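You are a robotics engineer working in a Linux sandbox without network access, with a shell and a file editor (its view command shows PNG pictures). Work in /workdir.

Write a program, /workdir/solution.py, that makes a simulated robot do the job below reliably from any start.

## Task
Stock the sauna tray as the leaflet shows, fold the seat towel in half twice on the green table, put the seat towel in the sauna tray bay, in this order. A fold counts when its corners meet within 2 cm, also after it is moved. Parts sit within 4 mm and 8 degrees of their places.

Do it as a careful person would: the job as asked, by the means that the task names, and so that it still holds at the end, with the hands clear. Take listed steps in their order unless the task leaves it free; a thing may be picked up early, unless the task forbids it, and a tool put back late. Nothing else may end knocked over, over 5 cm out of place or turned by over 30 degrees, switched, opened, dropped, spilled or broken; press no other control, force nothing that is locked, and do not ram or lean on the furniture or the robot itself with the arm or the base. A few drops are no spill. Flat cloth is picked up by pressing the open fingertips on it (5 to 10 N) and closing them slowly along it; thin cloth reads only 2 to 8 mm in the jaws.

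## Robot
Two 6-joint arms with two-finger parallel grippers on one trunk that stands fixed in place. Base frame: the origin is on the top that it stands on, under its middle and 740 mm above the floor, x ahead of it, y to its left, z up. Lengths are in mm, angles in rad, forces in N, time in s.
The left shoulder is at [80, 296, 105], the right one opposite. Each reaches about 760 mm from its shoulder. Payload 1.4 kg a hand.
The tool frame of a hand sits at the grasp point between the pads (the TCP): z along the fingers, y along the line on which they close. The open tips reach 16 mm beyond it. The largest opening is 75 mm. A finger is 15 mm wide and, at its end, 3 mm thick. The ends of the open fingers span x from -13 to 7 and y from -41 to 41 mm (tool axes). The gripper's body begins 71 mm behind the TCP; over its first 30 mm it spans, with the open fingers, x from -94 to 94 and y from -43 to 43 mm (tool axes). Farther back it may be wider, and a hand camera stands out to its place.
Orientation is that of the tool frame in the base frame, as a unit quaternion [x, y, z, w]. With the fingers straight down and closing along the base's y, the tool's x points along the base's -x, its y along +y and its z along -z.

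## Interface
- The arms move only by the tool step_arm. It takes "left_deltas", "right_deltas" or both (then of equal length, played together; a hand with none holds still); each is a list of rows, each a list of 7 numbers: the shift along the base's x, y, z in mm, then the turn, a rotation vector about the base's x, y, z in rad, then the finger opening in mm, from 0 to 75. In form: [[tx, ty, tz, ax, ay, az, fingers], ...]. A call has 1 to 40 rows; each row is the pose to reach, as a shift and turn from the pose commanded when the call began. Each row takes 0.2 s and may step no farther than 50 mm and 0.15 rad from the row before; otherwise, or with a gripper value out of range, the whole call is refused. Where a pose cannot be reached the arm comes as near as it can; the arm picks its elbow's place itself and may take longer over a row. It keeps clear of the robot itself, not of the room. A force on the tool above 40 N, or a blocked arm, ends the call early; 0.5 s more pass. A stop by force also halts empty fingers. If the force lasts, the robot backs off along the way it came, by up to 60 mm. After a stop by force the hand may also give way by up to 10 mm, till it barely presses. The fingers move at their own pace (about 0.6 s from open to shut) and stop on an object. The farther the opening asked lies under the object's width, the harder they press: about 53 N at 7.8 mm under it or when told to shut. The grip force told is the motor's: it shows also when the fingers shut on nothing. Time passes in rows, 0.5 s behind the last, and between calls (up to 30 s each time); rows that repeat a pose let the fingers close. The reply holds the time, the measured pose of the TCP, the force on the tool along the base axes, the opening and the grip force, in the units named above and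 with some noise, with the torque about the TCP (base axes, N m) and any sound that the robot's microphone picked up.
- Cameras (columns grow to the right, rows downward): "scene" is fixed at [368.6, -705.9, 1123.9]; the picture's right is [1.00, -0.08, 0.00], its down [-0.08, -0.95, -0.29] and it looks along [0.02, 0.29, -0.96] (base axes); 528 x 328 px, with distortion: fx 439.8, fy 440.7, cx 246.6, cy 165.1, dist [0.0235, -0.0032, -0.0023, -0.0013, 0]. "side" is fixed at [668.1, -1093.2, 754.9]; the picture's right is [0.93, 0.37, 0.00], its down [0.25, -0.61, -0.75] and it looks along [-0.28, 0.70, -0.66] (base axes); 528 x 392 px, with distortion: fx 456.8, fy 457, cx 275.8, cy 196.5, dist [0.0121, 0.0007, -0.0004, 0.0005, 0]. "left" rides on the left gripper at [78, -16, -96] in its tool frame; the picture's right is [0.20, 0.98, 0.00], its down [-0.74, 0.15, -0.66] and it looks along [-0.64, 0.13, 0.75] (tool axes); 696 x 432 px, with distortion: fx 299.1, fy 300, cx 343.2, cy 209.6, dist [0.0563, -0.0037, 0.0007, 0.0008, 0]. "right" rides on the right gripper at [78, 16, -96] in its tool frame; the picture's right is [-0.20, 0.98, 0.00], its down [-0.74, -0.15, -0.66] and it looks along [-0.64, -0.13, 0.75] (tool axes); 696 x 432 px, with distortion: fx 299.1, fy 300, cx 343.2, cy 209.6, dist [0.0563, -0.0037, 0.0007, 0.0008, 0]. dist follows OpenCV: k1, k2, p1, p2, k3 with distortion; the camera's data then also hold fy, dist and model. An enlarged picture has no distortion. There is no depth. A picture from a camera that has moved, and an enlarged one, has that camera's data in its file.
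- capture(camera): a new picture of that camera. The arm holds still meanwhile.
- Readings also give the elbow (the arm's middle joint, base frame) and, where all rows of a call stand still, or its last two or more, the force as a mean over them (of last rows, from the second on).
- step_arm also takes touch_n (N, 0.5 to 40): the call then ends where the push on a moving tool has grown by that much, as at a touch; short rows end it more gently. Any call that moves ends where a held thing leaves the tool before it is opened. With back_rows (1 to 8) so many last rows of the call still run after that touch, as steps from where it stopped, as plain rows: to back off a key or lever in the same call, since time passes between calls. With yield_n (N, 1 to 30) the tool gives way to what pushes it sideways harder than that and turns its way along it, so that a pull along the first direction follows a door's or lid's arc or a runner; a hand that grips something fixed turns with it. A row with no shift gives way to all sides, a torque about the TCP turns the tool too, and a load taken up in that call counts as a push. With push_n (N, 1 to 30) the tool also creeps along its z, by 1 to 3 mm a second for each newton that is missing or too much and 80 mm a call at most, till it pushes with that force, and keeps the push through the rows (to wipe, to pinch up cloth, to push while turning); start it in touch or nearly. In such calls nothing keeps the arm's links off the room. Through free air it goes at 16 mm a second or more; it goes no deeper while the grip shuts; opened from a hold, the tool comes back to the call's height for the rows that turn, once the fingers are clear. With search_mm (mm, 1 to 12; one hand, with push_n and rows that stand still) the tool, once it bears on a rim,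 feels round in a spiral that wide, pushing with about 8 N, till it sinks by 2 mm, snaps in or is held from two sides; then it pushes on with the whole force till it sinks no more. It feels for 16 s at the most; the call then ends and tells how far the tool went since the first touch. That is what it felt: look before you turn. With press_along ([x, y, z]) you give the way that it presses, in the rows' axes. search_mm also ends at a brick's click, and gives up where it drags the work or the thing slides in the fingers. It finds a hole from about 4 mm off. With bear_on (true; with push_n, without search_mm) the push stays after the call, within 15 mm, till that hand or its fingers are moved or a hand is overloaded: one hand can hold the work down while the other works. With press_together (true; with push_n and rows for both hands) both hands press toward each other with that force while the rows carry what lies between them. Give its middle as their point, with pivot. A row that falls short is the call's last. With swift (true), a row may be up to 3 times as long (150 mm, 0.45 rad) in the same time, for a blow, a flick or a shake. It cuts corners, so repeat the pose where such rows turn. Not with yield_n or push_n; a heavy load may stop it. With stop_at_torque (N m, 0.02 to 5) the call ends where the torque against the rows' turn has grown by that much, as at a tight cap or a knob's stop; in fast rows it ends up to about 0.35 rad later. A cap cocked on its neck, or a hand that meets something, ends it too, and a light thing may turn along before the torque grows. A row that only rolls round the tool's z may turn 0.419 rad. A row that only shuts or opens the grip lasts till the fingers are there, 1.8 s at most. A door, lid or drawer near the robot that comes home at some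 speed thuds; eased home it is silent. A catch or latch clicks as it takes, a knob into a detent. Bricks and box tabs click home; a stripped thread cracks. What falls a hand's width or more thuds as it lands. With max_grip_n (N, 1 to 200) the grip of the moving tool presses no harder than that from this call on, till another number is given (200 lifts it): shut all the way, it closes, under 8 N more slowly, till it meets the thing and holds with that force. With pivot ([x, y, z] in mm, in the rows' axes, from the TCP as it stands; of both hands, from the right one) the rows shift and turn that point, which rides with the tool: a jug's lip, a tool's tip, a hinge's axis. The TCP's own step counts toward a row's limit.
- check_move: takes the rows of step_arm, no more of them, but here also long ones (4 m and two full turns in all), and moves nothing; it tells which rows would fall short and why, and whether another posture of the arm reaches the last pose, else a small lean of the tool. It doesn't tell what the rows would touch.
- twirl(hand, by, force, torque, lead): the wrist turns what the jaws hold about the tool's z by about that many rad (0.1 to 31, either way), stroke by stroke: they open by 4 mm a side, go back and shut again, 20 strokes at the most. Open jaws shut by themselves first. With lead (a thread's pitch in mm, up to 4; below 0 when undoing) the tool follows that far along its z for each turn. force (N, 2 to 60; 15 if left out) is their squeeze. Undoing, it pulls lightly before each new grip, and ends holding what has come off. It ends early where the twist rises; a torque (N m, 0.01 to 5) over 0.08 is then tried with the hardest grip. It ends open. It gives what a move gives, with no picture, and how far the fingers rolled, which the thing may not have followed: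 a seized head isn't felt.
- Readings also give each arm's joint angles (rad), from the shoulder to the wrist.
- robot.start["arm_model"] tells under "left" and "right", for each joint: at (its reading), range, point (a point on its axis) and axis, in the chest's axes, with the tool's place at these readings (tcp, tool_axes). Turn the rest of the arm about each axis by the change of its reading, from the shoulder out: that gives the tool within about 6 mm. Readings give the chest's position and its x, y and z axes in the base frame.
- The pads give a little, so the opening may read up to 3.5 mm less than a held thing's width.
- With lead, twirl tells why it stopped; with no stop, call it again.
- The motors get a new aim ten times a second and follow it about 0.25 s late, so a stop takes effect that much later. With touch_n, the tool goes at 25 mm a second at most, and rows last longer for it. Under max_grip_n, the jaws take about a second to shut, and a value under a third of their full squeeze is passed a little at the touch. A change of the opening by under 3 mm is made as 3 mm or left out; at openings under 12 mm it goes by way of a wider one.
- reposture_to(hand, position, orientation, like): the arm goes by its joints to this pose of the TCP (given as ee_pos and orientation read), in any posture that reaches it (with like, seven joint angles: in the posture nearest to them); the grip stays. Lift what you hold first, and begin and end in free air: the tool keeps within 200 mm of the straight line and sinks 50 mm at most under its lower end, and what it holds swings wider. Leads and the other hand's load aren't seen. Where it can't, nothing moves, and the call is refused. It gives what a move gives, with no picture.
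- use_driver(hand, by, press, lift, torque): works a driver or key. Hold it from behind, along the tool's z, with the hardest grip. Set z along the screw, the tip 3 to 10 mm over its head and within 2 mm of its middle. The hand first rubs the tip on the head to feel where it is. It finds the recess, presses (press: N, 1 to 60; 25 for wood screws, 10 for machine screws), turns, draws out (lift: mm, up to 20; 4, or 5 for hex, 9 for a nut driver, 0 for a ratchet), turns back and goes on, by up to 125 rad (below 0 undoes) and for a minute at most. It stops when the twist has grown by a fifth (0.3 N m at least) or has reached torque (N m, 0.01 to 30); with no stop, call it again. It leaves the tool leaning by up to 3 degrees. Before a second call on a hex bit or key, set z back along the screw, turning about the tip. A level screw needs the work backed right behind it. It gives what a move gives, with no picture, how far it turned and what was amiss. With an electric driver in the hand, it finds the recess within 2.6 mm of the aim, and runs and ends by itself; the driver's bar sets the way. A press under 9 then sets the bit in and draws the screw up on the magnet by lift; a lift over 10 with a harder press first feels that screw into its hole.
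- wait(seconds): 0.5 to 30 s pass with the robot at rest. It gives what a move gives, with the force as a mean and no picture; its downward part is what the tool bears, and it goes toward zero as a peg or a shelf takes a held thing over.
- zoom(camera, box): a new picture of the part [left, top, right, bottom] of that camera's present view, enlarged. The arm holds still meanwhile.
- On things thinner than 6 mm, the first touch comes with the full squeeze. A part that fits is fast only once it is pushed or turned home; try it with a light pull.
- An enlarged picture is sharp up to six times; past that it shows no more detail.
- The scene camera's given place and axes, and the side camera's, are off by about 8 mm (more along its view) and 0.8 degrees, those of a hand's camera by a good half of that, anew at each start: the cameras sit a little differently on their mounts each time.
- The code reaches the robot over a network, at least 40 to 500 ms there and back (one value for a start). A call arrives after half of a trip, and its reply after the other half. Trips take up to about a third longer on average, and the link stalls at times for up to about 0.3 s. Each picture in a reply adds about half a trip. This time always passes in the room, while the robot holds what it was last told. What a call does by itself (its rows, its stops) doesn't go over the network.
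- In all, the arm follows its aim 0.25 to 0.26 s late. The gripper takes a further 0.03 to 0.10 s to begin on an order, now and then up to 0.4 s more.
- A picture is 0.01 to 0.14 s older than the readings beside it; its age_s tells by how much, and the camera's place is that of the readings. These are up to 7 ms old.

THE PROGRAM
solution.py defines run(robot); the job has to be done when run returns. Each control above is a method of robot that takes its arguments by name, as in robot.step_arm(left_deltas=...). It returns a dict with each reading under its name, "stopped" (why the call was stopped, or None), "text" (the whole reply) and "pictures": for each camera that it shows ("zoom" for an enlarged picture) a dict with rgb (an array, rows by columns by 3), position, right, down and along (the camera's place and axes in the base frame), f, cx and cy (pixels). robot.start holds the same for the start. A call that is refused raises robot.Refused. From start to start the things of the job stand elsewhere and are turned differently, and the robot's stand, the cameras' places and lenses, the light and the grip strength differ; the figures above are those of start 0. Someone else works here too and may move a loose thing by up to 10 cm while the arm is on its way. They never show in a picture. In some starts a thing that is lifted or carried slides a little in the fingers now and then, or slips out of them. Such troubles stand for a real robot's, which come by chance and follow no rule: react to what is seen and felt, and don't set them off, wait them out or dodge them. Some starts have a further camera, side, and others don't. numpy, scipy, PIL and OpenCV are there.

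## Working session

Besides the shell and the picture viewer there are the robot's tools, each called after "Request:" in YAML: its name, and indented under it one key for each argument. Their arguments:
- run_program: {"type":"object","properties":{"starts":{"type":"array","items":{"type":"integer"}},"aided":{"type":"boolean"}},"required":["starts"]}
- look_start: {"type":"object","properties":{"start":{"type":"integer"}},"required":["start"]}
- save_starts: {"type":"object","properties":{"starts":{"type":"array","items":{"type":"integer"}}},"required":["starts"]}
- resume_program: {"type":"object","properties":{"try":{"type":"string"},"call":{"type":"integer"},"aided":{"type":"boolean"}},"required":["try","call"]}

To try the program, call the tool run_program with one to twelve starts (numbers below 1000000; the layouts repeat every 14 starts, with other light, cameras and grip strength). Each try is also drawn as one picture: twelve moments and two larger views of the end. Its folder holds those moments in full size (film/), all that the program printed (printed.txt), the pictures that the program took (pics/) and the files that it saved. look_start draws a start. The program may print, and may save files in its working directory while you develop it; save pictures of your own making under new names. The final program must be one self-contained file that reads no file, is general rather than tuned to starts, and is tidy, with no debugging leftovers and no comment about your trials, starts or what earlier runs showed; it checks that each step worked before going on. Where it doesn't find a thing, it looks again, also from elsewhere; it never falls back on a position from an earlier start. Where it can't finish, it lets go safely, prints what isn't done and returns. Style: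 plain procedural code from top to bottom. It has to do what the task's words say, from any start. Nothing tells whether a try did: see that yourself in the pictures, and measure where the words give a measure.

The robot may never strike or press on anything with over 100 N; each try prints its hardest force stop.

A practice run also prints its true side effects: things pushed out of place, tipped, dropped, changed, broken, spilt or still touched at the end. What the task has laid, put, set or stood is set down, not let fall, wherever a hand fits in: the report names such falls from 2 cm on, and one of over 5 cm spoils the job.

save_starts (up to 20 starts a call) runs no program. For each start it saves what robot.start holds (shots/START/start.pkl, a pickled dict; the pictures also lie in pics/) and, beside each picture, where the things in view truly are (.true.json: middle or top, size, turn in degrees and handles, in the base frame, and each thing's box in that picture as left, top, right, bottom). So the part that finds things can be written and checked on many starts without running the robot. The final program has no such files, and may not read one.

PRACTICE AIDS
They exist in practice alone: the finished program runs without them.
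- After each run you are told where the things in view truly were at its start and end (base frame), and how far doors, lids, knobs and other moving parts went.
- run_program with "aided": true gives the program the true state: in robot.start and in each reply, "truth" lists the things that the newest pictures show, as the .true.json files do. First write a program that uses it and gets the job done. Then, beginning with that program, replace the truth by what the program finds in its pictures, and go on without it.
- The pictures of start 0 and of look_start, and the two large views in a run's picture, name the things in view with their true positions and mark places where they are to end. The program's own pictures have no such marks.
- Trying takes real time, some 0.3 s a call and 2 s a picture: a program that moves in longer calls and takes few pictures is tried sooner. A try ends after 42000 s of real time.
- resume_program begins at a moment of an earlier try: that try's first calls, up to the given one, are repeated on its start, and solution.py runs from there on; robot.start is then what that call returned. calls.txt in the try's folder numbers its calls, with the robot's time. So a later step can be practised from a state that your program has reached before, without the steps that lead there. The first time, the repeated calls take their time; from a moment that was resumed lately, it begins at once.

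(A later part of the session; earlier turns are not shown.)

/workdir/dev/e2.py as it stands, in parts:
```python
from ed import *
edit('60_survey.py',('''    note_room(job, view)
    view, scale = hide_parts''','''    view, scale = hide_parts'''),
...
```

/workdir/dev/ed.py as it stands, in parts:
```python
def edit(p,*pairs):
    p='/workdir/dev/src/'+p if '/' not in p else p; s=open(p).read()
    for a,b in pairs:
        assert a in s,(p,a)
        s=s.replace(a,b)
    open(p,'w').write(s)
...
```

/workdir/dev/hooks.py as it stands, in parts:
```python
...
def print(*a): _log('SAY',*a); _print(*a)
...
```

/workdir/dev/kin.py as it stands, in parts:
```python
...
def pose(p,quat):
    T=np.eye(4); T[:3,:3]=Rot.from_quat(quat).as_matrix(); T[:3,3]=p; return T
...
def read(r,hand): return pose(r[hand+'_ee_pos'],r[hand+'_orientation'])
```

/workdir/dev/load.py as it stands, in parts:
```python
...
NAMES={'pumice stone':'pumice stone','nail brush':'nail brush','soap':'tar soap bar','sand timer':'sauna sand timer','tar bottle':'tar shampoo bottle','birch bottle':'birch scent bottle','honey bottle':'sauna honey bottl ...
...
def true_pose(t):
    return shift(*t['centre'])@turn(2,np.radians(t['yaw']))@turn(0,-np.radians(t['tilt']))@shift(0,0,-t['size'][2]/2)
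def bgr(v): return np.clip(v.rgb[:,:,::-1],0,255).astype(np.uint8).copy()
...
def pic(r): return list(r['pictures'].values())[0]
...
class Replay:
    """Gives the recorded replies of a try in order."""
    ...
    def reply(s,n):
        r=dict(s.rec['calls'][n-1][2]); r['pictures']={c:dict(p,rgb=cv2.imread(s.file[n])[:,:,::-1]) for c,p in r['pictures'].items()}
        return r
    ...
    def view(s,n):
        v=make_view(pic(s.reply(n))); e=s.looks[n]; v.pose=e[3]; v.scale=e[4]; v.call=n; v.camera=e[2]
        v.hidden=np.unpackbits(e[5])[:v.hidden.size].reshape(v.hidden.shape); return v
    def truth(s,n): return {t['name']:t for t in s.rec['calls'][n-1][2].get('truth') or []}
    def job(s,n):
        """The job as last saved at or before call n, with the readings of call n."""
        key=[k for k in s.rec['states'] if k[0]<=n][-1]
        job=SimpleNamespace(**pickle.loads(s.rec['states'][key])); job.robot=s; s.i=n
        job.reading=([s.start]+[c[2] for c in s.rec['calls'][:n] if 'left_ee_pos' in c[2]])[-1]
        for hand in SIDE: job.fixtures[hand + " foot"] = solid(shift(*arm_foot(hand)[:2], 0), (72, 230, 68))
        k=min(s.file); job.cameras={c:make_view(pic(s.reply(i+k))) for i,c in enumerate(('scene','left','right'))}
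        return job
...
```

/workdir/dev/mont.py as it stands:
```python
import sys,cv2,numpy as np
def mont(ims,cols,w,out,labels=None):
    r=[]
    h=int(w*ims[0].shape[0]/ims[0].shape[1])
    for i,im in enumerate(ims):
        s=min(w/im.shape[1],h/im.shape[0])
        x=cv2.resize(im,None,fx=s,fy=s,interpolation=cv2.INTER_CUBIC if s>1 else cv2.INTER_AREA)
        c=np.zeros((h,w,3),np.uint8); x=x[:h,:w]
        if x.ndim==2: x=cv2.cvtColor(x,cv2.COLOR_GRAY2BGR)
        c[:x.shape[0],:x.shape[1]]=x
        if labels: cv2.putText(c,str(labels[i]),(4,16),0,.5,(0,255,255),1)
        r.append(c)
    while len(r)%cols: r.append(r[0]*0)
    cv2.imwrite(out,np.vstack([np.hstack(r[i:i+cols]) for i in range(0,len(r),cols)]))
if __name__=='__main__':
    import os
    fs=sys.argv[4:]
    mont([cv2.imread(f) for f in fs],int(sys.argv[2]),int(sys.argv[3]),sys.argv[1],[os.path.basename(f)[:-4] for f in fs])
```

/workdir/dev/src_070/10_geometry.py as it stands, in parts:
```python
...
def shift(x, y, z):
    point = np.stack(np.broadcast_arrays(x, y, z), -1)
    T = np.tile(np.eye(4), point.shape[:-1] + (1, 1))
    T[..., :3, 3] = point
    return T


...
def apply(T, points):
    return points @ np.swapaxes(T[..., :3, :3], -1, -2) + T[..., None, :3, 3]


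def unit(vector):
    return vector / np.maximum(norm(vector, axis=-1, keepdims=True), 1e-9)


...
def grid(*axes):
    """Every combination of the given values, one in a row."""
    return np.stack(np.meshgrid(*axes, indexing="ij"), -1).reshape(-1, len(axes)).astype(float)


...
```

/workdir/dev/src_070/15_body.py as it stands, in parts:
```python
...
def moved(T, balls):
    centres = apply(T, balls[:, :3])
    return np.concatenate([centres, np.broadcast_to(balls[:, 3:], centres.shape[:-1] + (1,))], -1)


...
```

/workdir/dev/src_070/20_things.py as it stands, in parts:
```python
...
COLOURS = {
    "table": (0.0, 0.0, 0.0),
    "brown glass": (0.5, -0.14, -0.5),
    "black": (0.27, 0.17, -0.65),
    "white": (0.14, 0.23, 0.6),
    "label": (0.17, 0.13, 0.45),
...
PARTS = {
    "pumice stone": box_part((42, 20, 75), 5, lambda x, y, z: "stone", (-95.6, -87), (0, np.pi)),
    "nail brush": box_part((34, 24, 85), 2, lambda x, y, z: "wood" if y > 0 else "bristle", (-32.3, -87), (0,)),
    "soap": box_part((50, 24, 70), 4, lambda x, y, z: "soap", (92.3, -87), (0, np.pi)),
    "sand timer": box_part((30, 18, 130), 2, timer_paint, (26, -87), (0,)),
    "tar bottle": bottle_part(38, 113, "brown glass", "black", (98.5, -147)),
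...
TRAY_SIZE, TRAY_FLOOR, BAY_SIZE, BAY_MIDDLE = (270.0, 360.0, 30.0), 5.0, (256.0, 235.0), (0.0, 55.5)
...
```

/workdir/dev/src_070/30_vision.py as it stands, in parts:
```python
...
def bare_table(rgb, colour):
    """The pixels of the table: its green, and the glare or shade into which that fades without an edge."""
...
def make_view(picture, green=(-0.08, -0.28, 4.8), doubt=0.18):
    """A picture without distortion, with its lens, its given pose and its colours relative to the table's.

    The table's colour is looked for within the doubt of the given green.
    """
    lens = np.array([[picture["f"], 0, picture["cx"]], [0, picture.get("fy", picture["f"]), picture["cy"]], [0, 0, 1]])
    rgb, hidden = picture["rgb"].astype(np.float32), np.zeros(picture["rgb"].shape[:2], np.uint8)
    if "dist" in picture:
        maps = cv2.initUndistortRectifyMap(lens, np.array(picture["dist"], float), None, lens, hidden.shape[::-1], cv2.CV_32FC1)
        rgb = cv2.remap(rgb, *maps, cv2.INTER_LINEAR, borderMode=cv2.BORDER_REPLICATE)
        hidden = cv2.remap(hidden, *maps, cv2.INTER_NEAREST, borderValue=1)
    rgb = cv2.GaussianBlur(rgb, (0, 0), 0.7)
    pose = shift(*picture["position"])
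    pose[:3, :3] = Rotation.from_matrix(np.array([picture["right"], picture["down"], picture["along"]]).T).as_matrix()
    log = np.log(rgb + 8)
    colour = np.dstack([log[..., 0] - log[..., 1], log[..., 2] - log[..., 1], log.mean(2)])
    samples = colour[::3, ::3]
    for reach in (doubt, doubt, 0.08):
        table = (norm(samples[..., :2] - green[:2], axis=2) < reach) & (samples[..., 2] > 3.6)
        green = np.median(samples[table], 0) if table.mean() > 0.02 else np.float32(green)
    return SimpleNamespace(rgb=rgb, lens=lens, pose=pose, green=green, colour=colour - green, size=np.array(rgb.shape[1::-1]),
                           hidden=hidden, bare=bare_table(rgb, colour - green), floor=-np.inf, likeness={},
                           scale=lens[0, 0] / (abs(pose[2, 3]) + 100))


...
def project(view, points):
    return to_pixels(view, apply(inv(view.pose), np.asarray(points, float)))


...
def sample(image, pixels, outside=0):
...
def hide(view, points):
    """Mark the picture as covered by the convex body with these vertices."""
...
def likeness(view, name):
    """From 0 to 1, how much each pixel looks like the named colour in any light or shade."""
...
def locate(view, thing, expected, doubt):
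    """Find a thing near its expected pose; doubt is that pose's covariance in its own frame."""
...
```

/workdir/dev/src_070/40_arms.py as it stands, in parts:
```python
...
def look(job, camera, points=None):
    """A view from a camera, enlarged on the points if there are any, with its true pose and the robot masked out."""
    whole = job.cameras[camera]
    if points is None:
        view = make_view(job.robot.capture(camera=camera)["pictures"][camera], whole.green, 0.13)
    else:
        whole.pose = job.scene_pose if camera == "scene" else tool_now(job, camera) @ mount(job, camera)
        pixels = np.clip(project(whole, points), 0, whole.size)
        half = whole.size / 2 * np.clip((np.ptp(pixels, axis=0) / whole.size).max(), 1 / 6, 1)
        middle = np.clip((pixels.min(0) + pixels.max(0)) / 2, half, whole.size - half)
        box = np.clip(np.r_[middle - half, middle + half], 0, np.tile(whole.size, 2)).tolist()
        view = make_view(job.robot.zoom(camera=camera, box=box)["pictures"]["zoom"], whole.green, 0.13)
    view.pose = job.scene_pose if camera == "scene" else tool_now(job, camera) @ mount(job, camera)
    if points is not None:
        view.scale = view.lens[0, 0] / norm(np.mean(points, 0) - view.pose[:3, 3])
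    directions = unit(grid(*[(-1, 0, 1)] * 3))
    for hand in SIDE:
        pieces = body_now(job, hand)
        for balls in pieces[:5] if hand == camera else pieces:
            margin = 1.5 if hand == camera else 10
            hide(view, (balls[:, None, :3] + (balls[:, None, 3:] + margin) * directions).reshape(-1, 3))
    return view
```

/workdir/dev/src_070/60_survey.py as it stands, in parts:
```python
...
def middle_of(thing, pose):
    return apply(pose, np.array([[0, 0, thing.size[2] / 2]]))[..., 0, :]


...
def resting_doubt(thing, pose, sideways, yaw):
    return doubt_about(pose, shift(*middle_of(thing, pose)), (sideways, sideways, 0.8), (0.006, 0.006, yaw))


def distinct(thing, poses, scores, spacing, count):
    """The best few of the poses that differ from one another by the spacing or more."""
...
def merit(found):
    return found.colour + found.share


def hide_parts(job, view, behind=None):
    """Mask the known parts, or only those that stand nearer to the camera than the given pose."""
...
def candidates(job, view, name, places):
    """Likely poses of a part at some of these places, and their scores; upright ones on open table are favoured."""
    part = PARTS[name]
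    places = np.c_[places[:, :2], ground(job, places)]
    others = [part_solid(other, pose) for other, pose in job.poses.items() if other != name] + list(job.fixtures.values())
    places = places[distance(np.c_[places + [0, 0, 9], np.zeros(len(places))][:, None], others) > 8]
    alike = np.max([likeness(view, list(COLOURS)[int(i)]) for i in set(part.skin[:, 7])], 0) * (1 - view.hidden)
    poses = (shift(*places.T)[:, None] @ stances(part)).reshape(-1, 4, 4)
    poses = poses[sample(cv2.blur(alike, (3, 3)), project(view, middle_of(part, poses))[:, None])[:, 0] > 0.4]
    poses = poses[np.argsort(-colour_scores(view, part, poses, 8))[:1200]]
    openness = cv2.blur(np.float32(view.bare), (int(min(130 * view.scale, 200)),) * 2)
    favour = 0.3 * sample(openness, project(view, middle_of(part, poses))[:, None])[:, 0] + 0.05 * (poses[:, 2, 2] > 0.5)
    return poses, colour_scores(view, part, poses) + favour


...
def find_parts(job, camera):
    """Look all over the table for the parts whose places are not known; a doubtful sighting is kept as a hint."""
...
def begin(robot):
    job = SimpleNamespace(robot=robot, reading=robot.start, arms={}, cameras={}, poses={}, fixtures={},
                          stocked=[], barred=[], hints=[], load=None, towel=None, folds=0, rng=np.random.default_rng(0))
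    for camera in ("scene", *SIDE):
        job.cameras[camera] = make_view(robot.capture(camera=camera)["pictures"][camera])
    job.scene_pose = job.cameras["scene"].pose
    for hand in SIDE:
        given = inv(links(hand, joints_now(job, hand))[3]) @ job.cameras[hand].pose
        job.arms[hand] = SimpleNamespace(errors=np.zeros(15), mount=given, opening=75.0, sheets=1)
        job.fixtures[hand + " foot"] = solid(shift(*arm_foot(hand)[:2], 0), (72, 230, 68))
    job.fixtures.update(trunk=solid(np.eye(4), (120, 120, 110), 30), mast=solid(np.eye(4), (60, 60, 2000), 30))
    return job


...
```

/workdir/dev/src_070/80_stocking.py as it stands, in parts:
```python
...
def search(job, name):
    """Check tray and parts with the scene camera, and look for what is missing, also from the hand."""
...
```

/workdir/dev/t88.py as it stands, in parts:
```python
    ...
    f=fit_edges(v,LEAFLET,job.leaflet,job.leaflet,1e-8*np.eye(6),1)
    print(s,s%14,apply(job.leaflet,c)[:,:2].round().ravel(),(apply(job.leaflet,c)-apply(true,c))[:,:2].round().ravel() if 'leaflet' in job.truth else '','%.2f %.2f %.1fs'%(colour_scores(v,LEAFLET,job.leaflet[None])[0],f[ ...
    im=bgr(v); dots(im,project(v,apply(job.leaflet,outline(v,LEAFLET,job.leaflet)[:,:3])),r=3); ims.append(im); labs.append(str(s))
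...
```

```bash
cd /workdir; sed -n 1,20p dev/src/30_vision.py; sed -n '62,240p' dev/src/30_vision.py; grep -n "COLOURS" -A22 dev/src/20_things.py | head -40
```

```text
# ---------------------------------------------------------------- pictures

def patches(mask, size):
    """The mask's separate patches that are at least so many pixels wide, numbered from 1."""
    return cv2.connectedComponents(cv2.morphologyEx(np.uint8(mask), cv2.MORPH_OPEN, np.ones((size, size))), connectivity=4)[1]


def bare_table(rgb, colour):
    """The pixels of the table: its green, and the glare or shade into which that fades without an edge."""
    red, blue, light = cv2.split(colour)
    shade = np.minimum(light, 0)
    green = (red + blue < 0.24 - 0.08 * shade) & (red < 0.12 - 0.08 * shade) & (rgb[..., 0] < 240)
    slopes = np.gradient(cv2.GaussianBlur(colour * np.float32([2, 2, 1]), (0, 0), 1.2), axis=(0, 1))
    labels = patches(norm(np.dstack(slopes), axis=2) < 0.03, 5)
    share = np.bincount(labels.ravel(), green.ravel()) / np.bincount(labels.ravel())
    return green | (labels > 0) & (share[labels] > 0.4)


def sample(image, pixels, outside=0):
    if not pixels.size:
        return np.zeros(pixels.shape[:-1] + image.shape[2:])
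    rows = pixels.reshape(-1, pixels.shape[-2], 2).astype(np.float32)
    values = [cv2.remap(image, block, None, cv2.INTER_LINEAR, borderValue=(outside,) * 4)
              for block in np.split(rows, range(30000, len(rows), 30000))]
    return np.concatenate(values).reshape(pixels.shape[:-1] + image.shape[2:])


def hide(view, points):
    """Mark the picture as covered by the convex body with these vertices."""
    local = apply(inv(view.pose), points)
    if (local[:, 2] > 5).sum() > 2:
        hull = cv2.convexHull(np.clip(to_pixels(view, local[local[:, 2] > 5]), -30000, 30000).astype(np.int32))
        cv2.fillConvexPoly(view.hidden, hull, 1)
        cv2.polylines(view.hidden, [hull], True, 1, 3)


def in_sight(view, pixels):
    return sample(view.hidden.astype(np.float32), pixels, 1) < 0.01


def roughness(view):
    """From 0 to 1, how speckled or ribbed the picture is within a few millimetres of each pixel."""
    light = np.uint8(np.clip(128 + 60 * view.colour[..., 2], 0, 255))
    size = 2 * int(min(4.5 * view.scale, 12)) + 1
    ripple = cv2.medianBlur(cv2.absdiff(light, cv2.medianBlur(light, size)), size)
    return np.clip((ripple.astype(np.float32) - 1) / 3, 0, 1)


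def likeness(view, name):
    """From 0 to 1, how much each pixel looks like the named colour in any light or shade."""
    if name not in view.likeness:
        target = np.array(COLOURS[name], np.float32)
        spread = 0.07 + 0.22 * norm(target[:2] - GREY)
        off = (view.colour - target) / np.float32([spread, spread, 0.5])
        off[..., 2] *= np.where((off[..., 2] < 0) & (target[2] > 0.2), 0.7, 1)
        if norm(target[:2] - GREY) < 0.2:
            off[..., 0] *= np.where(off[..., 0] > 0, 0.5, 1)
        view.likeness[name] = 1 / (1 + ((off ** 2).sum(2) / 3) ** 2)
        if name in ROUGH and view.scale > 0.9:
            view.likeness[name] *= 1 - 0.6 * abs(roughness(view) - ROUGH[name])
        if name in PALE:
            view.likeness[name] = np.maximum(view.likeness[name], np.float32(0.7) * (view.rgb[..., :2].min(2) > 243))
    return view.likeness[name]


def colour_scores(view, thing, poses, thinning=1):
    """For each pose, how well the thing's colours are found inside its outline and not round it."""
    if not 0 < len(poses) <= 1000:
        blocks = [colour_scores(view, thing, poses[i:i + 1000], thinning) for i in range(0, len(poses), 1000)]
        return np.concatenate([np.zeros(0), *blocks])
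    skin = thing.skin[np.random.default_rng(0).permutation(len(thing.skin))[::thinning]]
    colours = skin[:, 7].astype(int)
    maps = {i: likeness(view, list(COLOURS)[i]) for i in set(colours)}
    local = inv(view.pose) @ poses
    points = apply(local, skin[:, :3])
    pixels = to_pixels(view, points)
    normals = skin[:, 3:6] @ np.swapaxes(local[:, :3, :3], 1, 2)
    facing = np.maximum(-(normals * unit(points)).sum(-1), 0) * skin[:, 6]
    seen = facing * in_sight(view, pixels)
    areas = np.array([(0.4 * facing + 0.6 * seen)[:, colours == i].sum(1) + 1 for i in maps])
    matches = np.array([(sample(maps[i], pixels[:, colours == i]) * seen[:, colours == i]).sum(1) for i in maps])
    inside = (matches / areas ** 0.6).sum(0) / (areas ** 0.4).sum(0)

    outward = rings([(1, 0)], 12)[:, :2]
    extreme = np.take_along_axis(pixels, (pixels @ outward.T).argmax(1)[..., None], 1)
    margin = np.sqrt(thinning ** 0.5 * skin[:, 6].mean()) * view.lens[0, 0] / np.maximum(points[:, :1, 2:], 20)
    ring = extreme + margin * outward
    ring = np.hstack([ring + share * (np.roll(ring, 1, 1) - ring) for share in (0, 0.25, 0.5, 0.75)])
    same = np.max(list(maps.values()), 0) * (1 - view.hidden) * np.float32(1 - 0.7 * view.bare)
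    return inside - 0.6 * sample(same, ring, 0.2).mean(1)


def outline(view, thing, pose):
    """Rows of point and direction, in the thing's frame, along the edges that it shows in the view."""
    if thing.edges is not None:
        return thing.edges
    local = inv(view.pose) @ pose
    flat = [to_pixels(view, apply(local, piece)).astype(np.float32) for piece in thing.pieces]
    hulls = [cv2.convexHull(pixels, returnPoints=False)[:, 0] for pixels in flat]
    rows = []
    for i, piece in enumerate(thing.pieces):
        loop = piece[np.r_[hulls[i], hulls[i][0]]]
        along = np.r_[0, np.cumsum(norm(np.diff(to_pixels(view, apply(local, loop)), axis=0), axis=1))]
        at = np.linspace(0, along[-1], 120 if i == 0 else 40, endpoint=False)
        points = np.stack([np.interp(at, along, axis) for axis in loop.T], 1)
        directions = unit(np.diff(loop, axis=0))[np.searchsorted(along, at, "right") - 1]
        others = [flat[j][hulls[j]] for j in range(len(flat)) if j != i]
        free = [all(cv2.pointPolygonTest(other, (float(u), float(v)), True) < -1 for other in others)
                for u, v in to_pixels(view, apply(local, points))]
        rows.append(np.c_[points, directions][free])
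    rows = np.vstack(rows)
    return rows[apply(pose, rows[:, :3])[:, 2] > view.floor]


def edge_pixels(view, edges, pose):
    """The edges' pixels and their unit directions along and across."""
    pixels = project(view, apply(pose, edges[:, :3]))
    along = unit(project(view, apply(pose, edges[:, :3] + 0.1 * edges[:, 3:])) - pixels)
    return pixels, along, along[:, ::-1] * [1, -1]


def edge_scores(view, edges, poses, blur):
    """For poses close to the first, how well their edges fall on the picture's."""
    image = cv2.GaussianBlur(np.log(view.rgb + 12), (0, 0), blur)
    gx, gy = blur * cv2.Sobel(image, -1, 1, 0), blur * cv2.Sobel(image, -1, 0, 1)
    xx, xy, yy = (gx * gx).sum(2), (gx * gy).sum(2), (gy * gy).sum(2)
    field = np.dstack([xx - yy, 2 * xy]) * ((1 - view.hidden) / (xx + yy + 0.3))[..., None]
    angle = 2 * heading(edge_pixels(view, edges, poses[0])[2])
    found = sample(field, project(view, apply(poses, edges[:, :3])))
    return (found[..., 0] @ np.cos(angle) + found[..., 1] @ np.sin(angle)) / len(edges)


def fit_edges(view, thing, pose, expected, doubt, reach):
    """Move a pose till the thing's edges lie on the picture's, searching about reach pixels across them.

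    Gives the pose, the information that the picture holds about it, and the share of the edges
    in sight that was found.
    """
    length = 2 if thing.edges is not None else np.clip(3 * view.scale, 2, 7)
    for width in np.geomspace(reach, 1, 10):
        edges = outline(view, thing, pose)
        pixels, along, across = edge_pixels(view, edges, pose)
        steps = np.arange(-2.5 * width - 1.5, 2.5 * width + 1.6, 0.5)
        lines = pixels[:, None] + across[:, None] * steps[:, None]
        profile = np.mean([sample(view.rgb, lines + k * along[:, None]) for k in np.linspace(-length, length, 7)], 0)
        change, grey = profile[:, 2:] - profile[:, :-2], unit(profile[:, 1:-1] + 8)
        lighter = (change * grey).sum(2, keepdims=True)
        slope = np.hypot(lighter[..., 0], 2 * norm(change - lighter * grey, axis=2)) / np.sqrt(profile.mean((1, 2)) + 10)[:, None]
        before, middle, after = slope[:, :-2], slope[:, 1:-1], slope[:, 2:]
        peaks = (middle >= before) * (middle >= after) * np.sqrt(middle) * np.exp(-0.5 * (steps[2:-2] / width) ** 2)
        best = np.arange(len(edges)), peaks.argmax(1)
        bend = np.minimum(before[best] - 2 * middle[best] + after[best], -1e-6)
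        offset = steps[2:-2][best[1]] + np.clip(0.25 * (before[best] - after[best]) / bend, -0.5, 0.5)
        seen = in_sight(view, lines[:, [0, -1]]).all(1)
        weight = seen * (peaks[best] > 0) * np.minimum(middle[best] / 0.7, 1) ** 2 / (1 + (1.5 * offset / width) ** 2)
        nudged = project(view, apply(pose @ to_pose(np.eye(6) * 1e-4), edges[:, :3]))
        jacobian = ((nudged - pixels) * across).sum(-1).T / 1e-4
        trust = (1 if thing.edges is not None else 0.25 / (1 + (0.5 * view.scale) ** 2)) / width
        information = trust * jacobian.T @ (jacobian * weight[:, None])
        pull = trust * jacobian.T @ (weight * offset) - inv(doubt) @ to_vector(inv(expected) @ pose)
        pose = pose @ to_pose(np.linalg.solve(information + inv(doubt), pull))
    return pose, information, weight.sum() / max(seen.sum(), 20)


def doubt_about(pose, centre, shifts, turns):
    """The covariance, in the pose's frame, of shifts along and turns about the axes of the pose centre."""
    spread = np.r_[np.broadcast_to(shifts, 3), np.broadcast_to(turns, 3)]
    moves = to_vector(inv(pose) @ centre @ to_pose(np.diag(spread) * 1e-3) @ inv(centre) @ pose) * 1e3
    return moves.T @ moves


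DRAWS = np.vstack([np.zeros(6), np.random.default_rng(0).normal(size=(399, 6))])


def match_edges(view, thing, pose, spread):
    """The pose at which the thing's edges fall best on the picture's, among those that the spread (a matrix) allows."""
    for scale, blur in ((1, 4), (0.5, 3), (0.23, 2)):
        poses = pose @ to_pose(scale * np.vstack([np.roll(DRAWS, k, 1) for k in range(3)]) @ spread.T)
        pose = poses[edge_scores(view, thing.edges, poses, blur).argmax()]
    return pose


def locate(view, thing, expected, doubt):
    """Find a thing near its expected pose; doubt is that pose's covariance in its own frame."""
    pose, spread = expected, np.linalg.cholesky(doubt + 1e-10 * np.eye(6))
    for scale in (1.4, 0.7, 0.35, 0.2):
        poses = pose @ to_pose(scale * np.roll(DRAWS, int(scale * 10), 1) @ spread.T)
        cost = (to_vector(inv(expected) @ poses) @ inv(spread).T) ** 2
        pose = poses[(colour_scores(view, thing, poses) - 0.004 * cost.sum(1)).argmax()]
    if thing.edges is not None:
        pose = match_edges(view, thing, pose, 0.3 * spread)
    pose, information, share = fit_edges(view, thing, pose, expected, doubt + 1e-10 * np.eye(6), 4)
    return SimpleNamespace(pose=pose, information=information, share=share,
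                           colour=colour_scores(view, thing, pose[None])[0])
6:COLOURS = {
7-    "table": (0.0, 0.0, 0.0),
8-    "brown glass": (0.5, -0.14, -0.5),
9-    "black": (0.27, 0.17, -0.65),
10-    "white": (0.14, 0.23, 0.6),
11-    "label": (0.17, 0.13, 0.45),
12-    "blue": (-0.29, 0.67, 0.1),
13-    "green": (-0.31, -0.33, -0.2),
14-    "yellow": (0.32, -0.84, 0.17),
15-    "orange": (0.5, -0.74, -0.16),
16-    "brown cap": (0.59, -0.23, -0.25),
17-    "soap": (0.32, 0.09, -0.72),
18-    "wood": (0.26, -0.04, 0.48),
19-    "bristle": (0.2, 0.03, 0.22),
20-    "pink": (0.82, 0.42, 0.33),
21-    "stone": (0.16, 0.19, 0.14),
22-    "insert": (0.35, 0.1, -0.38),
23-    "tray": (0.49, -0.16, 0.05),
24-    "paper": (0.15, 0.22, 0.7),
25-    "wall": (0.82, 0.09, -0.3),
26-}
27-ROUGH = {"stone": True, "bristle": True, "wood": False}
28-PALE = ("white", "label", "wood", "bristle", "stone", "paper")
--
30:COLOUR_INDEX = {name: i for i, name in enumerate(COLOURS)}
31-
32-
33-def rounded_box(size, radius):
34-    """Vertices of an upright box with rounded edges."""
35-    size = np.array(size, float)
36-    directions = unit(grid([0, 0.5, 1], [0, 0.5, 1], [0, 0.5, 1])[1:])
37-    corner = size / 2 - radius + radius * directions
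38-    return np.vstack([corner * sign for sign in grid([-1, 1], [-1, 1], [-1, 1])]) + [0, 0, size[2] / 2]
39-
40-
41-def rings(profile, count=48):
42-    """Vertices of a solid of revolution, from its (radius, height) pairs."""
43-    angle = np.arange(count) * 2 * np.pi / count
44-    return np.vstack([np.c_[r * np.cos(angle), r * np.sin(angle), np.full(count, z)] for r, z in profile])
45-
```

```bash
cd /workdir; cat > dev/t104.py <<'EOF'
exec(open('/workdir/dev/load.py').read())
ims=[];labs=[]
for run,name,lo,hi in (('070_start148','birch bottle',13,210),('070_start144','tar bottle',238,427),('070_start155','nail brush',107,303)):
    R=Replay(run); got={'scene':[],'right':[]}
    for n in sorted(R.looks):
        if lo<=n<=hi and NAMES[name] in R.truth(n):
            t=R.truth(n)[NAMES[name]]; e=R.looks[n]; p=list(R.rec['calls'][n-1][2]['pictures'].values())[0]
            c=apply(inv(e[3]),np.array([t['centre']]))[0]; u=c[:2]/c[2]*p['f']+[p['cx'],p['cy']]; s=p['f']/c[2]
            if 50*s<u[0]<520-50*s and 40*s<u[1]<320-40*s: got[e[2]].append((s,n,u))
    for cam,k in (('scene',1),('right',3)):
        for s,n,u in sorted(got[cam],key=lambda x:-x[0])[:k]:
            v=R.view(n); im=cv2.getRectSubPix(bgr(v),(int(260*s),int(200*s)),tuple(map(float,u))); ims.append(im); labs.append('%s %d %s'%(run[-3:],n,cam))
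mont(ims,4,440,'/workdir/tmp/m.png',labs)
EOF
python dev/t104.py
```

```text
(no output)
```

View /workdir/tmp/m.png

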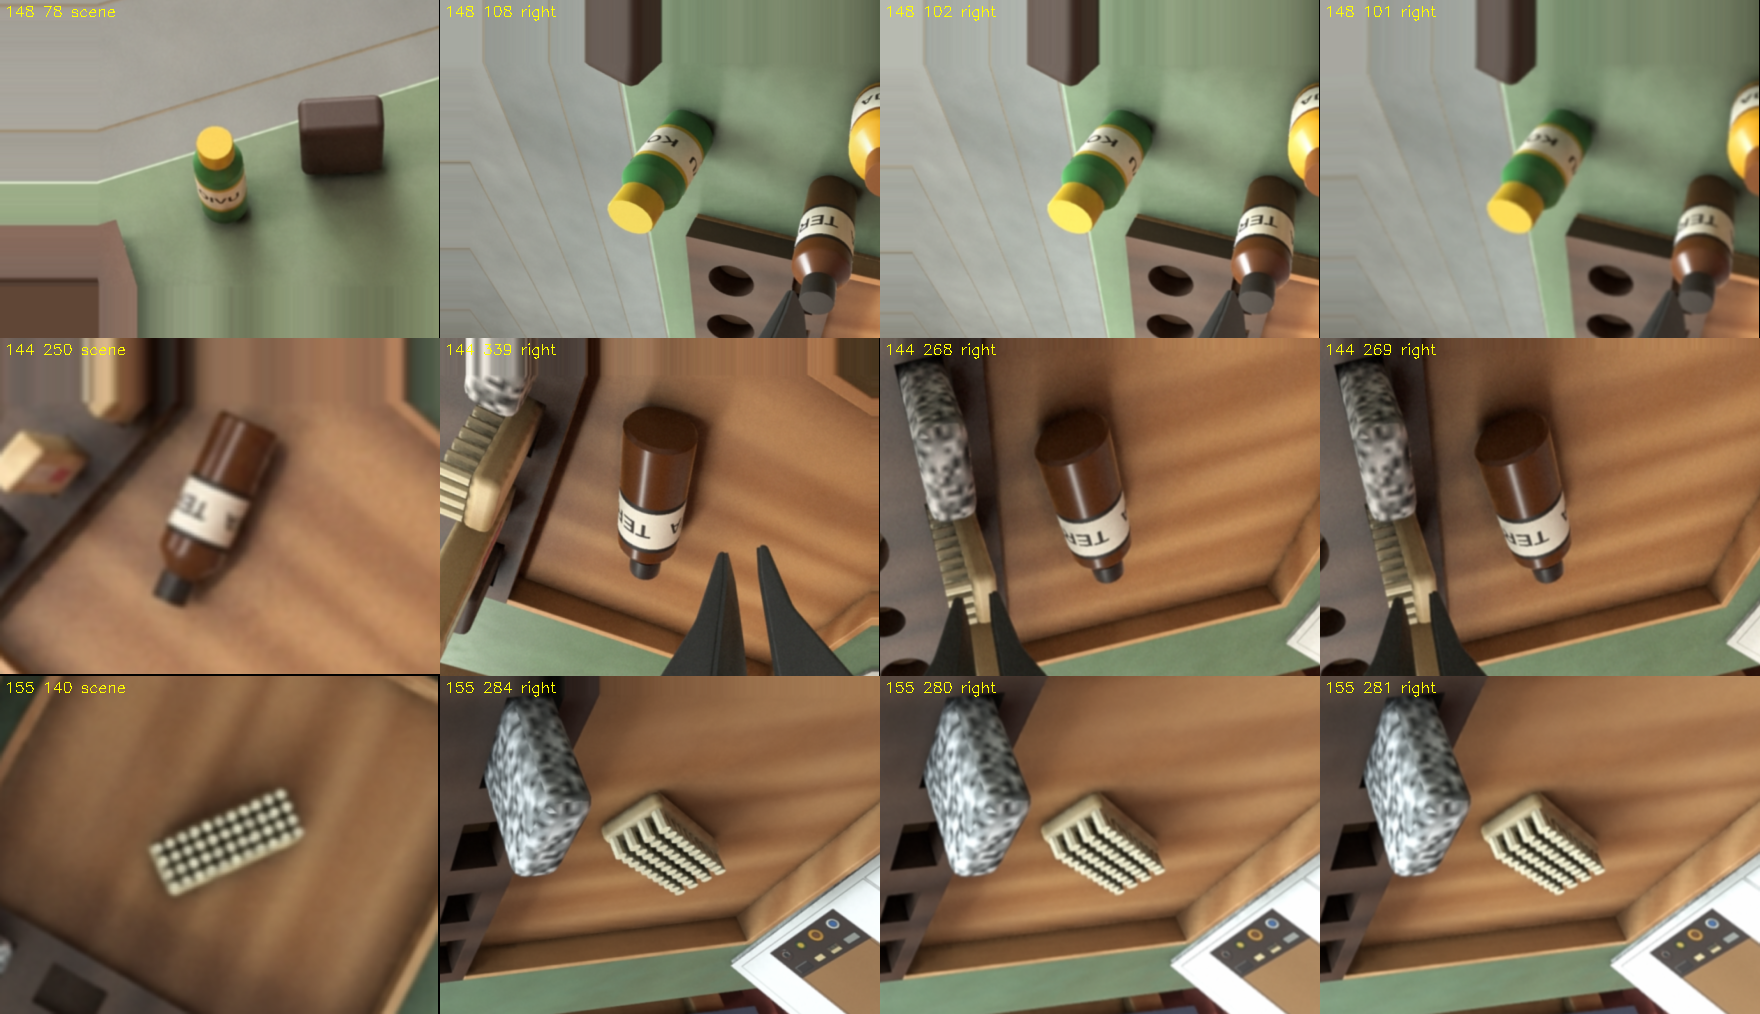

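```bash
cd /workdir; sed -n '46,125p' dev/src/20_things.py; cat > dev/t105.py <<'EOF'
import glob,re,collections,numpy as np
D=collections.defaultdict(lambda:[[],[]])
for f in glob.glob('/workdir/runs/06[5-6]_*/log.txt')+glob.glob('/workdir/runs/070_*/log.txt'):
    for l in open(f):
        m=re.search(r'locate \d+ (\w+) (.*) col (\S+) share (\S+) moved.*\| \S+ \S+ \S+ ?(?:err (\S+) (\S+) (\S+))?',l)
        if m and m[2] not in('tray','leaflet'):
            e=np.linalg.norm([float(m[i]) for i in (5,6,7)]) if m[5] else 999
            if e<7 or e>45: D[m[2],m[1]][e>45 and 1 or 0].append((float(m[3]),float(m[4])))
for k in sorted(D):
    t,f=[np.array(x).reshape(-1,2) for x in D[k]]
    p=lambda x,q:' '.join('%.2f'%v for v in np.percentile(x,q)) if len(x) else '-'
    print('%-14s %-5s true %4d col %s sum %s | false %4d col %s sum %s'%(*k,len(t),p(t[:,0],[5,50]),p(t.sum(1),[5,25,50]),len(f),p(f[:,0],[50,99]),p(f.sum(1),[90,99,100])))
EOF
python dev/t105.py
```

```text
def box_skin(size, paint, step):
    """Rows of point, normal, area and colour that cover an upright box."""
    rows = []
    for axis in range(3):
        counts = [1 if i == axis else max(2, round(size[i] / step)) for i in range(3)]
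        face = grid(*[(np.arange(n) + 0.5) / n - 0.5 for n in counts]) * size + [0, 0, size[2] / 2]
        area = np.prod(size) / size[axis] / len(face)
        for normal in (np.eye(3)[axis], -np.eye(3)[axis]):
            rows += [[*p, *normal, area, COLOUR_INDEX[paint(*p)]] for p in face + normal * size[axis] / 2]
    return np.array(rows)


def box_thing(size, radius, paint, step, **more):
    return SimpleNamespace(size=np.array(size, float), round=False, pieces=[rounded_box(size, radius)], edges=None,
                           skin=box_skin(size, paint, step), **more)


def box_part(size, radius, paint, pocket, turns):
    """A box-shaped part; turns are the headings in its pocket that look the same."""
    return box_thing(size, radius, paint, 7, pocket=pocket, turns=np.array(turns))


def bottle_part(width, height, body, cap, pocket):
    r, neck, shoulder, label = width / 2, height - 16.0, height - 28.0, (height - 72.0, height - 42.0)
    bands = [(0, 0, r, 0, body), (r, 0, r, label[0], body), (r, label[0], r, label[1], "label"),
             (r, label[1], r, shoulder, body), (r, shoulder, 10, neck, body),
             (10, neck, 10, height, cap), (10, height, 0, height, cap)]
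    rows = []
    for r0, z0, r1, z1, colour in bands:
        length = np.hypot(r1 - r0, z1 - z0)
        count = int(np.ceil(length / 10))
        for share, angle in grid((np.arange(count) + 0.5) / count, np.arange(10) * np.pi / 5):
            radius, out = r0 + share * (r1 - r0), np.array([np.cos(angle), np.sin(angle)])
            rows.append([*radius * out, z0 + share * (z1 - z0), *out * (z1 - z0) / length, (r0 - r1) / length,
                         radius * np.pi / 5 * length / count, COLOUR_INDEX[colour]])
    pieces = [rings([(r - 1, 0), (r, 1), (r, shoulder), (10, neck)]), rings([(10, neck), (10, height)])]
    return SimpleNamespace(size=np.array([width, width, height], float), round=True, pieces=pieces, edges=None,
                           skin=np.array(rows), pocket=pocket, turns=np.arange(24) * np.pi / 12)


def timer_paint(x, y, z):
    if y > -8.9 or abs(x) > 5 or not 42 < z < 123:
        return "wood"
    return "pink" if z < 77 else "white"


# The parts in the order of the leaflet's steps, each with its pocket in the tray's frame.
PARTS = {
    "pumice stone": box_part((42, 20, 75), 5, lambda x, y, z: "stone", (-95.6, -87), (0, np.pi)),
    "nail brush": box_part((34, 24, 85), 2, lambda x, y, z: "wood" if y > 0 else "bristle", (-32.3, -87), (0,)),
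    "soap": box_part((50, 24, 70), 4, lambda x, y, z: "soap", (92.3, -87), (0, np.pi)),
    "sand timer": box_part((30, 18, 130), 2, timer_paint, (26, -87), (0,)),
    "tar bottle": bottle_part(38, 113, "brown glass", "black", (98.5, -147)),
    "birch bottle": bottle_part(29, 98, "green", "yellow", (33, -147)),
    "honey bottle": bottle_part(41, 80, "orange", "brown cap", (-30.3, -147)),
    "lotion bottle": bottle_part(34, 103, "white", "blue", (-96.5, -147)),
}
PARTS["nail brush"].pieces = [rounded_box((34, 12, 85), 3) + [0, 6, 0], rounded_box((29.5, 12, 81), 1) + [0, -6, 2]]

# The tray's frame: origin under its middle, y from the pockets towards the bay.
TRAY_SIZE, TRAY_FLOOR, BAY_SIZE, BAY_MIDDLE = (270.0, 360.0, 30.0), 5.0, (256.0, 235.0), (0.0, 55.5)


def edge_line(start, end, step):
    """Rows of point and direction along a straight edge."""
    start, end = np.array(start, float), np.array(end, float)
    count = max(2, int(norm(end - start) / step))
    share = (np.arange(count)[:, None] + 0.5) / count
    return np.c_[start + share * (end - start), np.tile(unit(end - start), (count, 1))]


def edge_rectangle(x, y, z, width, depth, step):
    corners = np.array([[-1, -1, 0], [1, -1, 0], [1, 1, 0], [-1, 1, 0]]) * [width / 2, depth / 2, 0] + [x, y, z]
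    return np.vstack([edge_line(corners[i - 1], corners[i], step) for i in range(4)])


def tray_edges():
    """The tray's rim and the mouths of its pockets, which are 2 mm wider than their parts."""
    width, depth, top = TRAY_SIZE
birch bottle   right true  127 col 0.33 0.61 sum 0.88 1.17 1.27 | false 2034 col 0.22 0.36 sum 0.41 0.51 0.82
birch bottle   scene true   62 col 0.38 0.65 sum 0.97 1.10 1.26 | false  593 col 0.26 0.43 sum 0.52 0.63 0.79
honey bottle   right true  103 col 0.33 0.60 sum 0.97 1.14 1.27 | false    2 col 0.08 0.08 sum 0.09 0.09 0.09
honey bottle   scene true   70 col 0.51 0.72 sum 1.10 1.25 1.41 | false   84 col 0.29 0.43 sum 0.58 0.72 0.72
lotion bottle  right true  174 col 0.43 0.71 sum 1.15 1.39 1.48 | false    0 col - sum -
lotion bottle  scene true   73 col 0.48 0.69 sum 1.23 1.38 1.47 | false   39 col 0.35 0.52 sum 0.89 1.00 1.02
nail brush     right true  114 col 0.38 0.69 sum 0.67 1.21 1.38 | false 2448 col 0.31 0.52 sum 0.61 0.89 1.07
nail brush     scene true   40 col 0.46 0.65 sum 0.84 1.09 1.31 | false  410 col 0.39 0.58 sum 0.72 0.91 1.05
pumice stone   right true   73 col 0.37 0.73 sum 1.03 1.18 1.36 | false    0 col - sum -
pumice stone   scene true   42 col 0.62 0.76 sum 1.01 1.11 1.27 | false   48 col 0.21 0.50 sum 0.60 1.03 1.03
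sand timer     right true  214 col 0.44 0.81 sum 1.11 1.48 1.64 | false    3 col 0.16 0.34 sum 0.52 0.58 0.59
sand timer     scene true   68 col 0.55 0.80 sum 1.07 1.29 1.65 | false  127 col 0.49 0.69 sum 0.94 1.20 1.35
soap           right true  134 col 0.56 0.77 sum 1.16 1.38 1.51 | false    0 col - sum -
soap           scene true   70 col 0.57 0.80 sum 1.18 1.30 1.46 | false   28 col 0.62 0.70 sum 1.18 1.19 1.19
tar bottle     right true  126 col 0.39 0.63 sum 0.99 1.15 1.25 | false 1120 col 0.29 0.49 sum 0.56 0.68 0.82
tar bottle     scene true   63 col 0.45 0.67 sum 1.02 1.17 1.32 | false  334 col 0.37 0.50 sum 0.67 0.88 0.90
```

```bash
cd /workdir; cat > dev/t106.py <<'EOF'
exec(open('/workdir/dev/load.py').read())
for run,n,name in (('070_start148',108,'birch bottle'),('070_start148',78,'birch bottle'),('070_start148',566,'birch bottle'),('070_start148',714,'birch bottle')):
    R=Replay(run); job=R.job(n); v=R.view(n); w=make_view(pic(R.reply(n)),job.cameras[v.camera].green,0.13); w.pose=v.pose; w.scale=v.scale
    part=PARTS[name]; P=true_pose(R.truth(n)[NAMES[name]]); f=locate(w,part,P,resting_doubt(part,P,3,0.1)); P=f.pose
    pts=apply(P,part.skin[:,:3]); face=((part.skin[:,3:6]@P[:3,:3].T)*unit(w.pose[:3,3]-pts)).sum(1)>0.3; px=project(w,pts)
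    print(run,n,'%.2f %.2f'%(f.colour,f.share),w.green,job.cameras[v.camera].green)
    for i in set(part.skin[:,7]):
        m=face&(part.skin[:,7]==i); c=list(COLOURS)[int(i)]
        print('  ',c,np.median(sample(w.colour,px[m]),0),COLOURS[c],'%.2f'%sample(likeness(w,c),px[m]).mean())
EOF
python dev/t106.py
```

```text
070_start148 108 0.36 0.53 [-0.12 -0.22  4.9 ] [-0.11 -0.27  4.88]
   label [ 0.17 -0.02 -0.09] (0.17, 0.13, 0.45) 0.55
   green [-0.33 -0.36 -0.82] (-0.31, -0.33, -0.2) 0.61
   yellow [ 0.23 -0.55  0.31] (0.32, -0.84, 0.17) 0.81
070_start148 78 0.32 0.71 [-0.09 -0.24  4.97] [-0.07 -0.27  4.81]
   label [ 0.33 -0.05 -0.23] (0.17, 0.13, 0.45) 0.25
   green [-0.19 -0.39 -0.93] (-0.31, -0.33, -0.2) 0.52
   yellow [ 0.25 -0.54  0.23] (0.32, -0.84, 0.17) 0.79
070_start148 566 0.36 0.69 [-0.08 -0.23  4.94] [-0.07 -0.27  4.81]
   label [ 0.3  -0.03 -0.14] (0.17, 0.13, 0.45) 0.36
   green [-0.25 -0.39 -0.9 ] (-0.31, -0.33, -0.2) 0.55
   yellow [ 0.25 -0.55  0.25] (0.32, -0.84, 0.17) 0.81
070_start148 714 0.50 0.76 [-0.14 -0.24  5.01] [-0.11 -0.27  4.88]
   label [nan nan nan] (0.17, 0.13, 0.45) nan
   green [-0.21 -0.34 -0.57] (-0.31, -0.33, -0.2) 0.75
   yellow [ 0.19 -0.39  0.25] (0.32, -0.84, 0.17) 0.62
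numpy/_core/fromnumeric.py:3860: RuntimeWarning: Mean of empty slice.
  return _methods._mean(a, axis=axis, dtype=dtype,
numpy/_core/_methods.py:136: RuntimeWarning: invalid value encountered in divide
  ret = um.true_divide(
/workdir/dev/t106.py:9: RuntimeWarning: Mean of empty slice.
  print('  ',c,np.median(sample(w.colour,px[m]),0),COLOURS[c],'%.2f'%sample(likeness(w,c),px[m]).mean())
numpy/_core/_methods.py:144: RuntimeWarning: invalid value encountered in scalar divide
  ret = ret.dtype.type(ret / rcount)
```

```bash
cd /workdir/dev && python - <<'EOF'
from ed import *
edit('30_vision.py',('bare=bare_table(rgb, colour - green), floor','bare=bare_table(rgb, colour - green), bay=hidden < 0, floor'),
('''            view.likeness[name] = np.maximum(view.likeness[name], np.float32(0.7) * (view.rgb[..., :2].min(2) > 243))
''','''            view.likeness[name] = np.maximum(view.likeness[name], np.float32(0.7) * (view.rgb[..., :2].min(2) > 243))
        if name != "tray":
            view.likeness[name][view.bay] *= 0.3
'''),
('''def in_sight(view, pixels):''','''def bay_pixels(view, tray):
    """The pixels that show the bare floor of the tray's bay."""
    floor = SimpleNamespace(pose=view.pose, lens=view.lens, hidden=np.zeros_like(view.hidden))
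    hide(floor, apply(tray, grid(*np.outer(BAY_SIZE, [-0.5, 0.5]), [TRAY_FLOOR]) + [*BAY_MIDDLE, 0]))
    wood = (floor.hidden > view.hidden) & (likeness(view, "tray") > 0.4)
    if not wood.any():
        return wood
    return wood & (norm((view.colour - np.median(view.colour[wood], 0)) / [0.16, 0.16, 0.42], axis=2) < 1)


def in_sight(view, pixels):'''))
edit('40_arms.py',('''reshape(-1, 3))
    return view''','''reshape(-1, 3))
    if job.tray is not None:
        view.bay = bay_pixels(view, job.tray)
    return view'''))
edit('60_survey.py',('np.float32(view.bare), (int','np.float32(view.bare | view.bay), (int'),('load=None, towel=None','load=None, tray=None, towel=None'))
edit('/workdir/dev/load.py',("""        v=make_view(pic(s.reply(n))); e=s.looks[n];""","""        e=s.looks[n]; k=min(s.file); g=make_view(pic(s.reply(k+('scene','left','right').index(e[2])))).green
        v=make_view(pic(s.reply(n)),g,0.13) if k<3 else make_view(pic(s.reply(n)))
        pass;"""),("reshape(v.hidden.shape); return v","reshape(v.hidden.shape)\n        st=[q for q in s.rec['states'] if q[0]<=n]; tray=pickle.loads(s.rec['states'][st[-1]]).get('tray') if st else None\n        if tray is not None: v.bay=bay_pixels(v,tray)\n        return v"))
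EOF
cat > t107.py <<'EOF'
exec(open('/workdir/dev/load.py').read())
def tiles(R,job,n0,camera):
    R.i=n0; G=globals(); keep=G['look']; got=[]
    def lk(job,camera,points=None): R.i+=1; return R.view(R.i)
    G['look']=lk
    cand=G['candidates']
    class Stop(Exception): pass
    def c2(job,view,name,spots): got.append((view,spots)); return np.zeros((0,4,4)),np.zeros(0)
    G['candidates']=c2; poses=job.poses; job.poses={n:poses.get(n,shift(0,3000,0)) for n in PARTS if n!=NAME}
    find_parts(job,camera); G['candidates']=cand; G['look']=keep; job.poses=poses
    return got
for run,NAME,lo,hi in (('070_start148','birch bottle',70,140),('070_start144','tar bottle',238,300),('070_start155','nail brush',107,190)):
    R=Replay(run); part=PARTS[NAME]
    for n0,lab in R.rec['states']:
        if lab!='find_parts' or not lo<=n0<=hi: continue
        job=R.job(n0); cam=R.looks[n0+1][2]; t=R.truth(n0+1).get(NAMES[NAME])
        if not t: continue
        views=tiles(R,job,n0,cam); t0=time.time()
        C=[candidates(job,v,NAME,s) for v,s in views]; poses,scores=map(np.concatenate,zip(*C)); own=np.concatenate([[i]*len(c[1]) for i,c in enumerate(C)]).astype(int)
        out=[]
        for k,P in enumerate(distinct(part,poses,scores,0.7*part.size[2],30)):
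            v=views[own[np.abs(poses-P).sum((1,2)).argmin()]][0]; f=locate(hide_parts(job,v,P),part,P,resting_doubt(part,P,5,0.15))
            out.append((merit(f),k,norm(middle_of(part,f.pose)-t['centre']),f.colour))
        out.sort(reverse=True)
        print(run[-3:],n0,cam,'%.1fs'%(time.time()-t0),' | '.join('%.2f(%.2f) #%d e%.0f'%(m,c,k,e) for m,k,e,c in out[:4]))
EOF
python t107.py
```

```text
148 80 scene 2.3s 1.03(0.26) #8 e3 | 0.69(0.36) #12 e238 | 0.61(0.33) #21 e422 | 0.55(0.35) #4 e265
148 100 right 2.1s 0.99(0.43) #4 e3 | 0.56(0.35) #9 e36 | 0.48(0.26) #15 e37 | 0.45(0.25) #19 e173
148 113 right 2.1s 0.51(0.19) #8 e459 | 0.49(0.21) #14 e310 | 0.47(0.21) #4 e374 | 0.45(0.16) #9 e467
148 127 right 2.2s 1.00(0.30) #3 e3 | 0.50(0.37) #2 e54 | 0.45(0.29) #10 e359 | 0.44(0.18) #14 e439
148 140 right 2.2s 0.47(0.21) #6 e180 | 0.45(0.34) #7 e498 | 0.45(0.37) #3 e542 | 0.44(0.32) #12 e338
144 247 scene 2.4s 1.51(0.63) #0 e6 | 1.04(0.49) #1 e6 | 0.89(0.36) #5 e153 | 0.89(0.44) #7 e500
144 263 right 2.2s 0.74(0.42) #0 e8 | 0.64(0.38) #3 e8 | 0.64(0.44) #1 e136 | 0.64(0.46) #16 e108
144 277 right 2.3s 0.99(0.35) #10 e9 | 0.58(0.39) #18 e140 | 0.54(0.40) #8 e120 | 0.51(0.39) #1 e152
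144 290 right 2.5s 0.83(0.44) #0 e7 | 0.66(0.24) #12 e127 | 0.65(0.29) #25 e168 | 0.64(0.38) #5 e9
155 131 scene 6.8s 1.53(0.80) #0 e7 | 1.52(0.80) #1 e7 | 1.37(0.79) #2 e39 | 1.35(0.75) #3 e36
155 149 right 2.6s 1.40(0.55) #1 e6 | 1.40(0.55) #0 e6 | 1.09(0.54) #4 e12 | 0.93(0.53) #6 e5
155 161 right 3.1s 0.85(0.30) #20 e231 | 0.67(0.44) #10 e393 | 0.64(0.43) #24 e393 | 0.63(0.38) #12 e489
155 174 right 2.8s 1.37(0.55) #0 e7 | 1.07(0.55) #1 e7 | 0.94(0.55) #2 e4 | 0.88(0.49) #3 e13
155 186 right 3.0s 0.85(0.30) #23 e230 | 0.79(0.41) #27 e397 | 0.78(0.41) #26 e396 | 0.69(0.32) #20 e519
```

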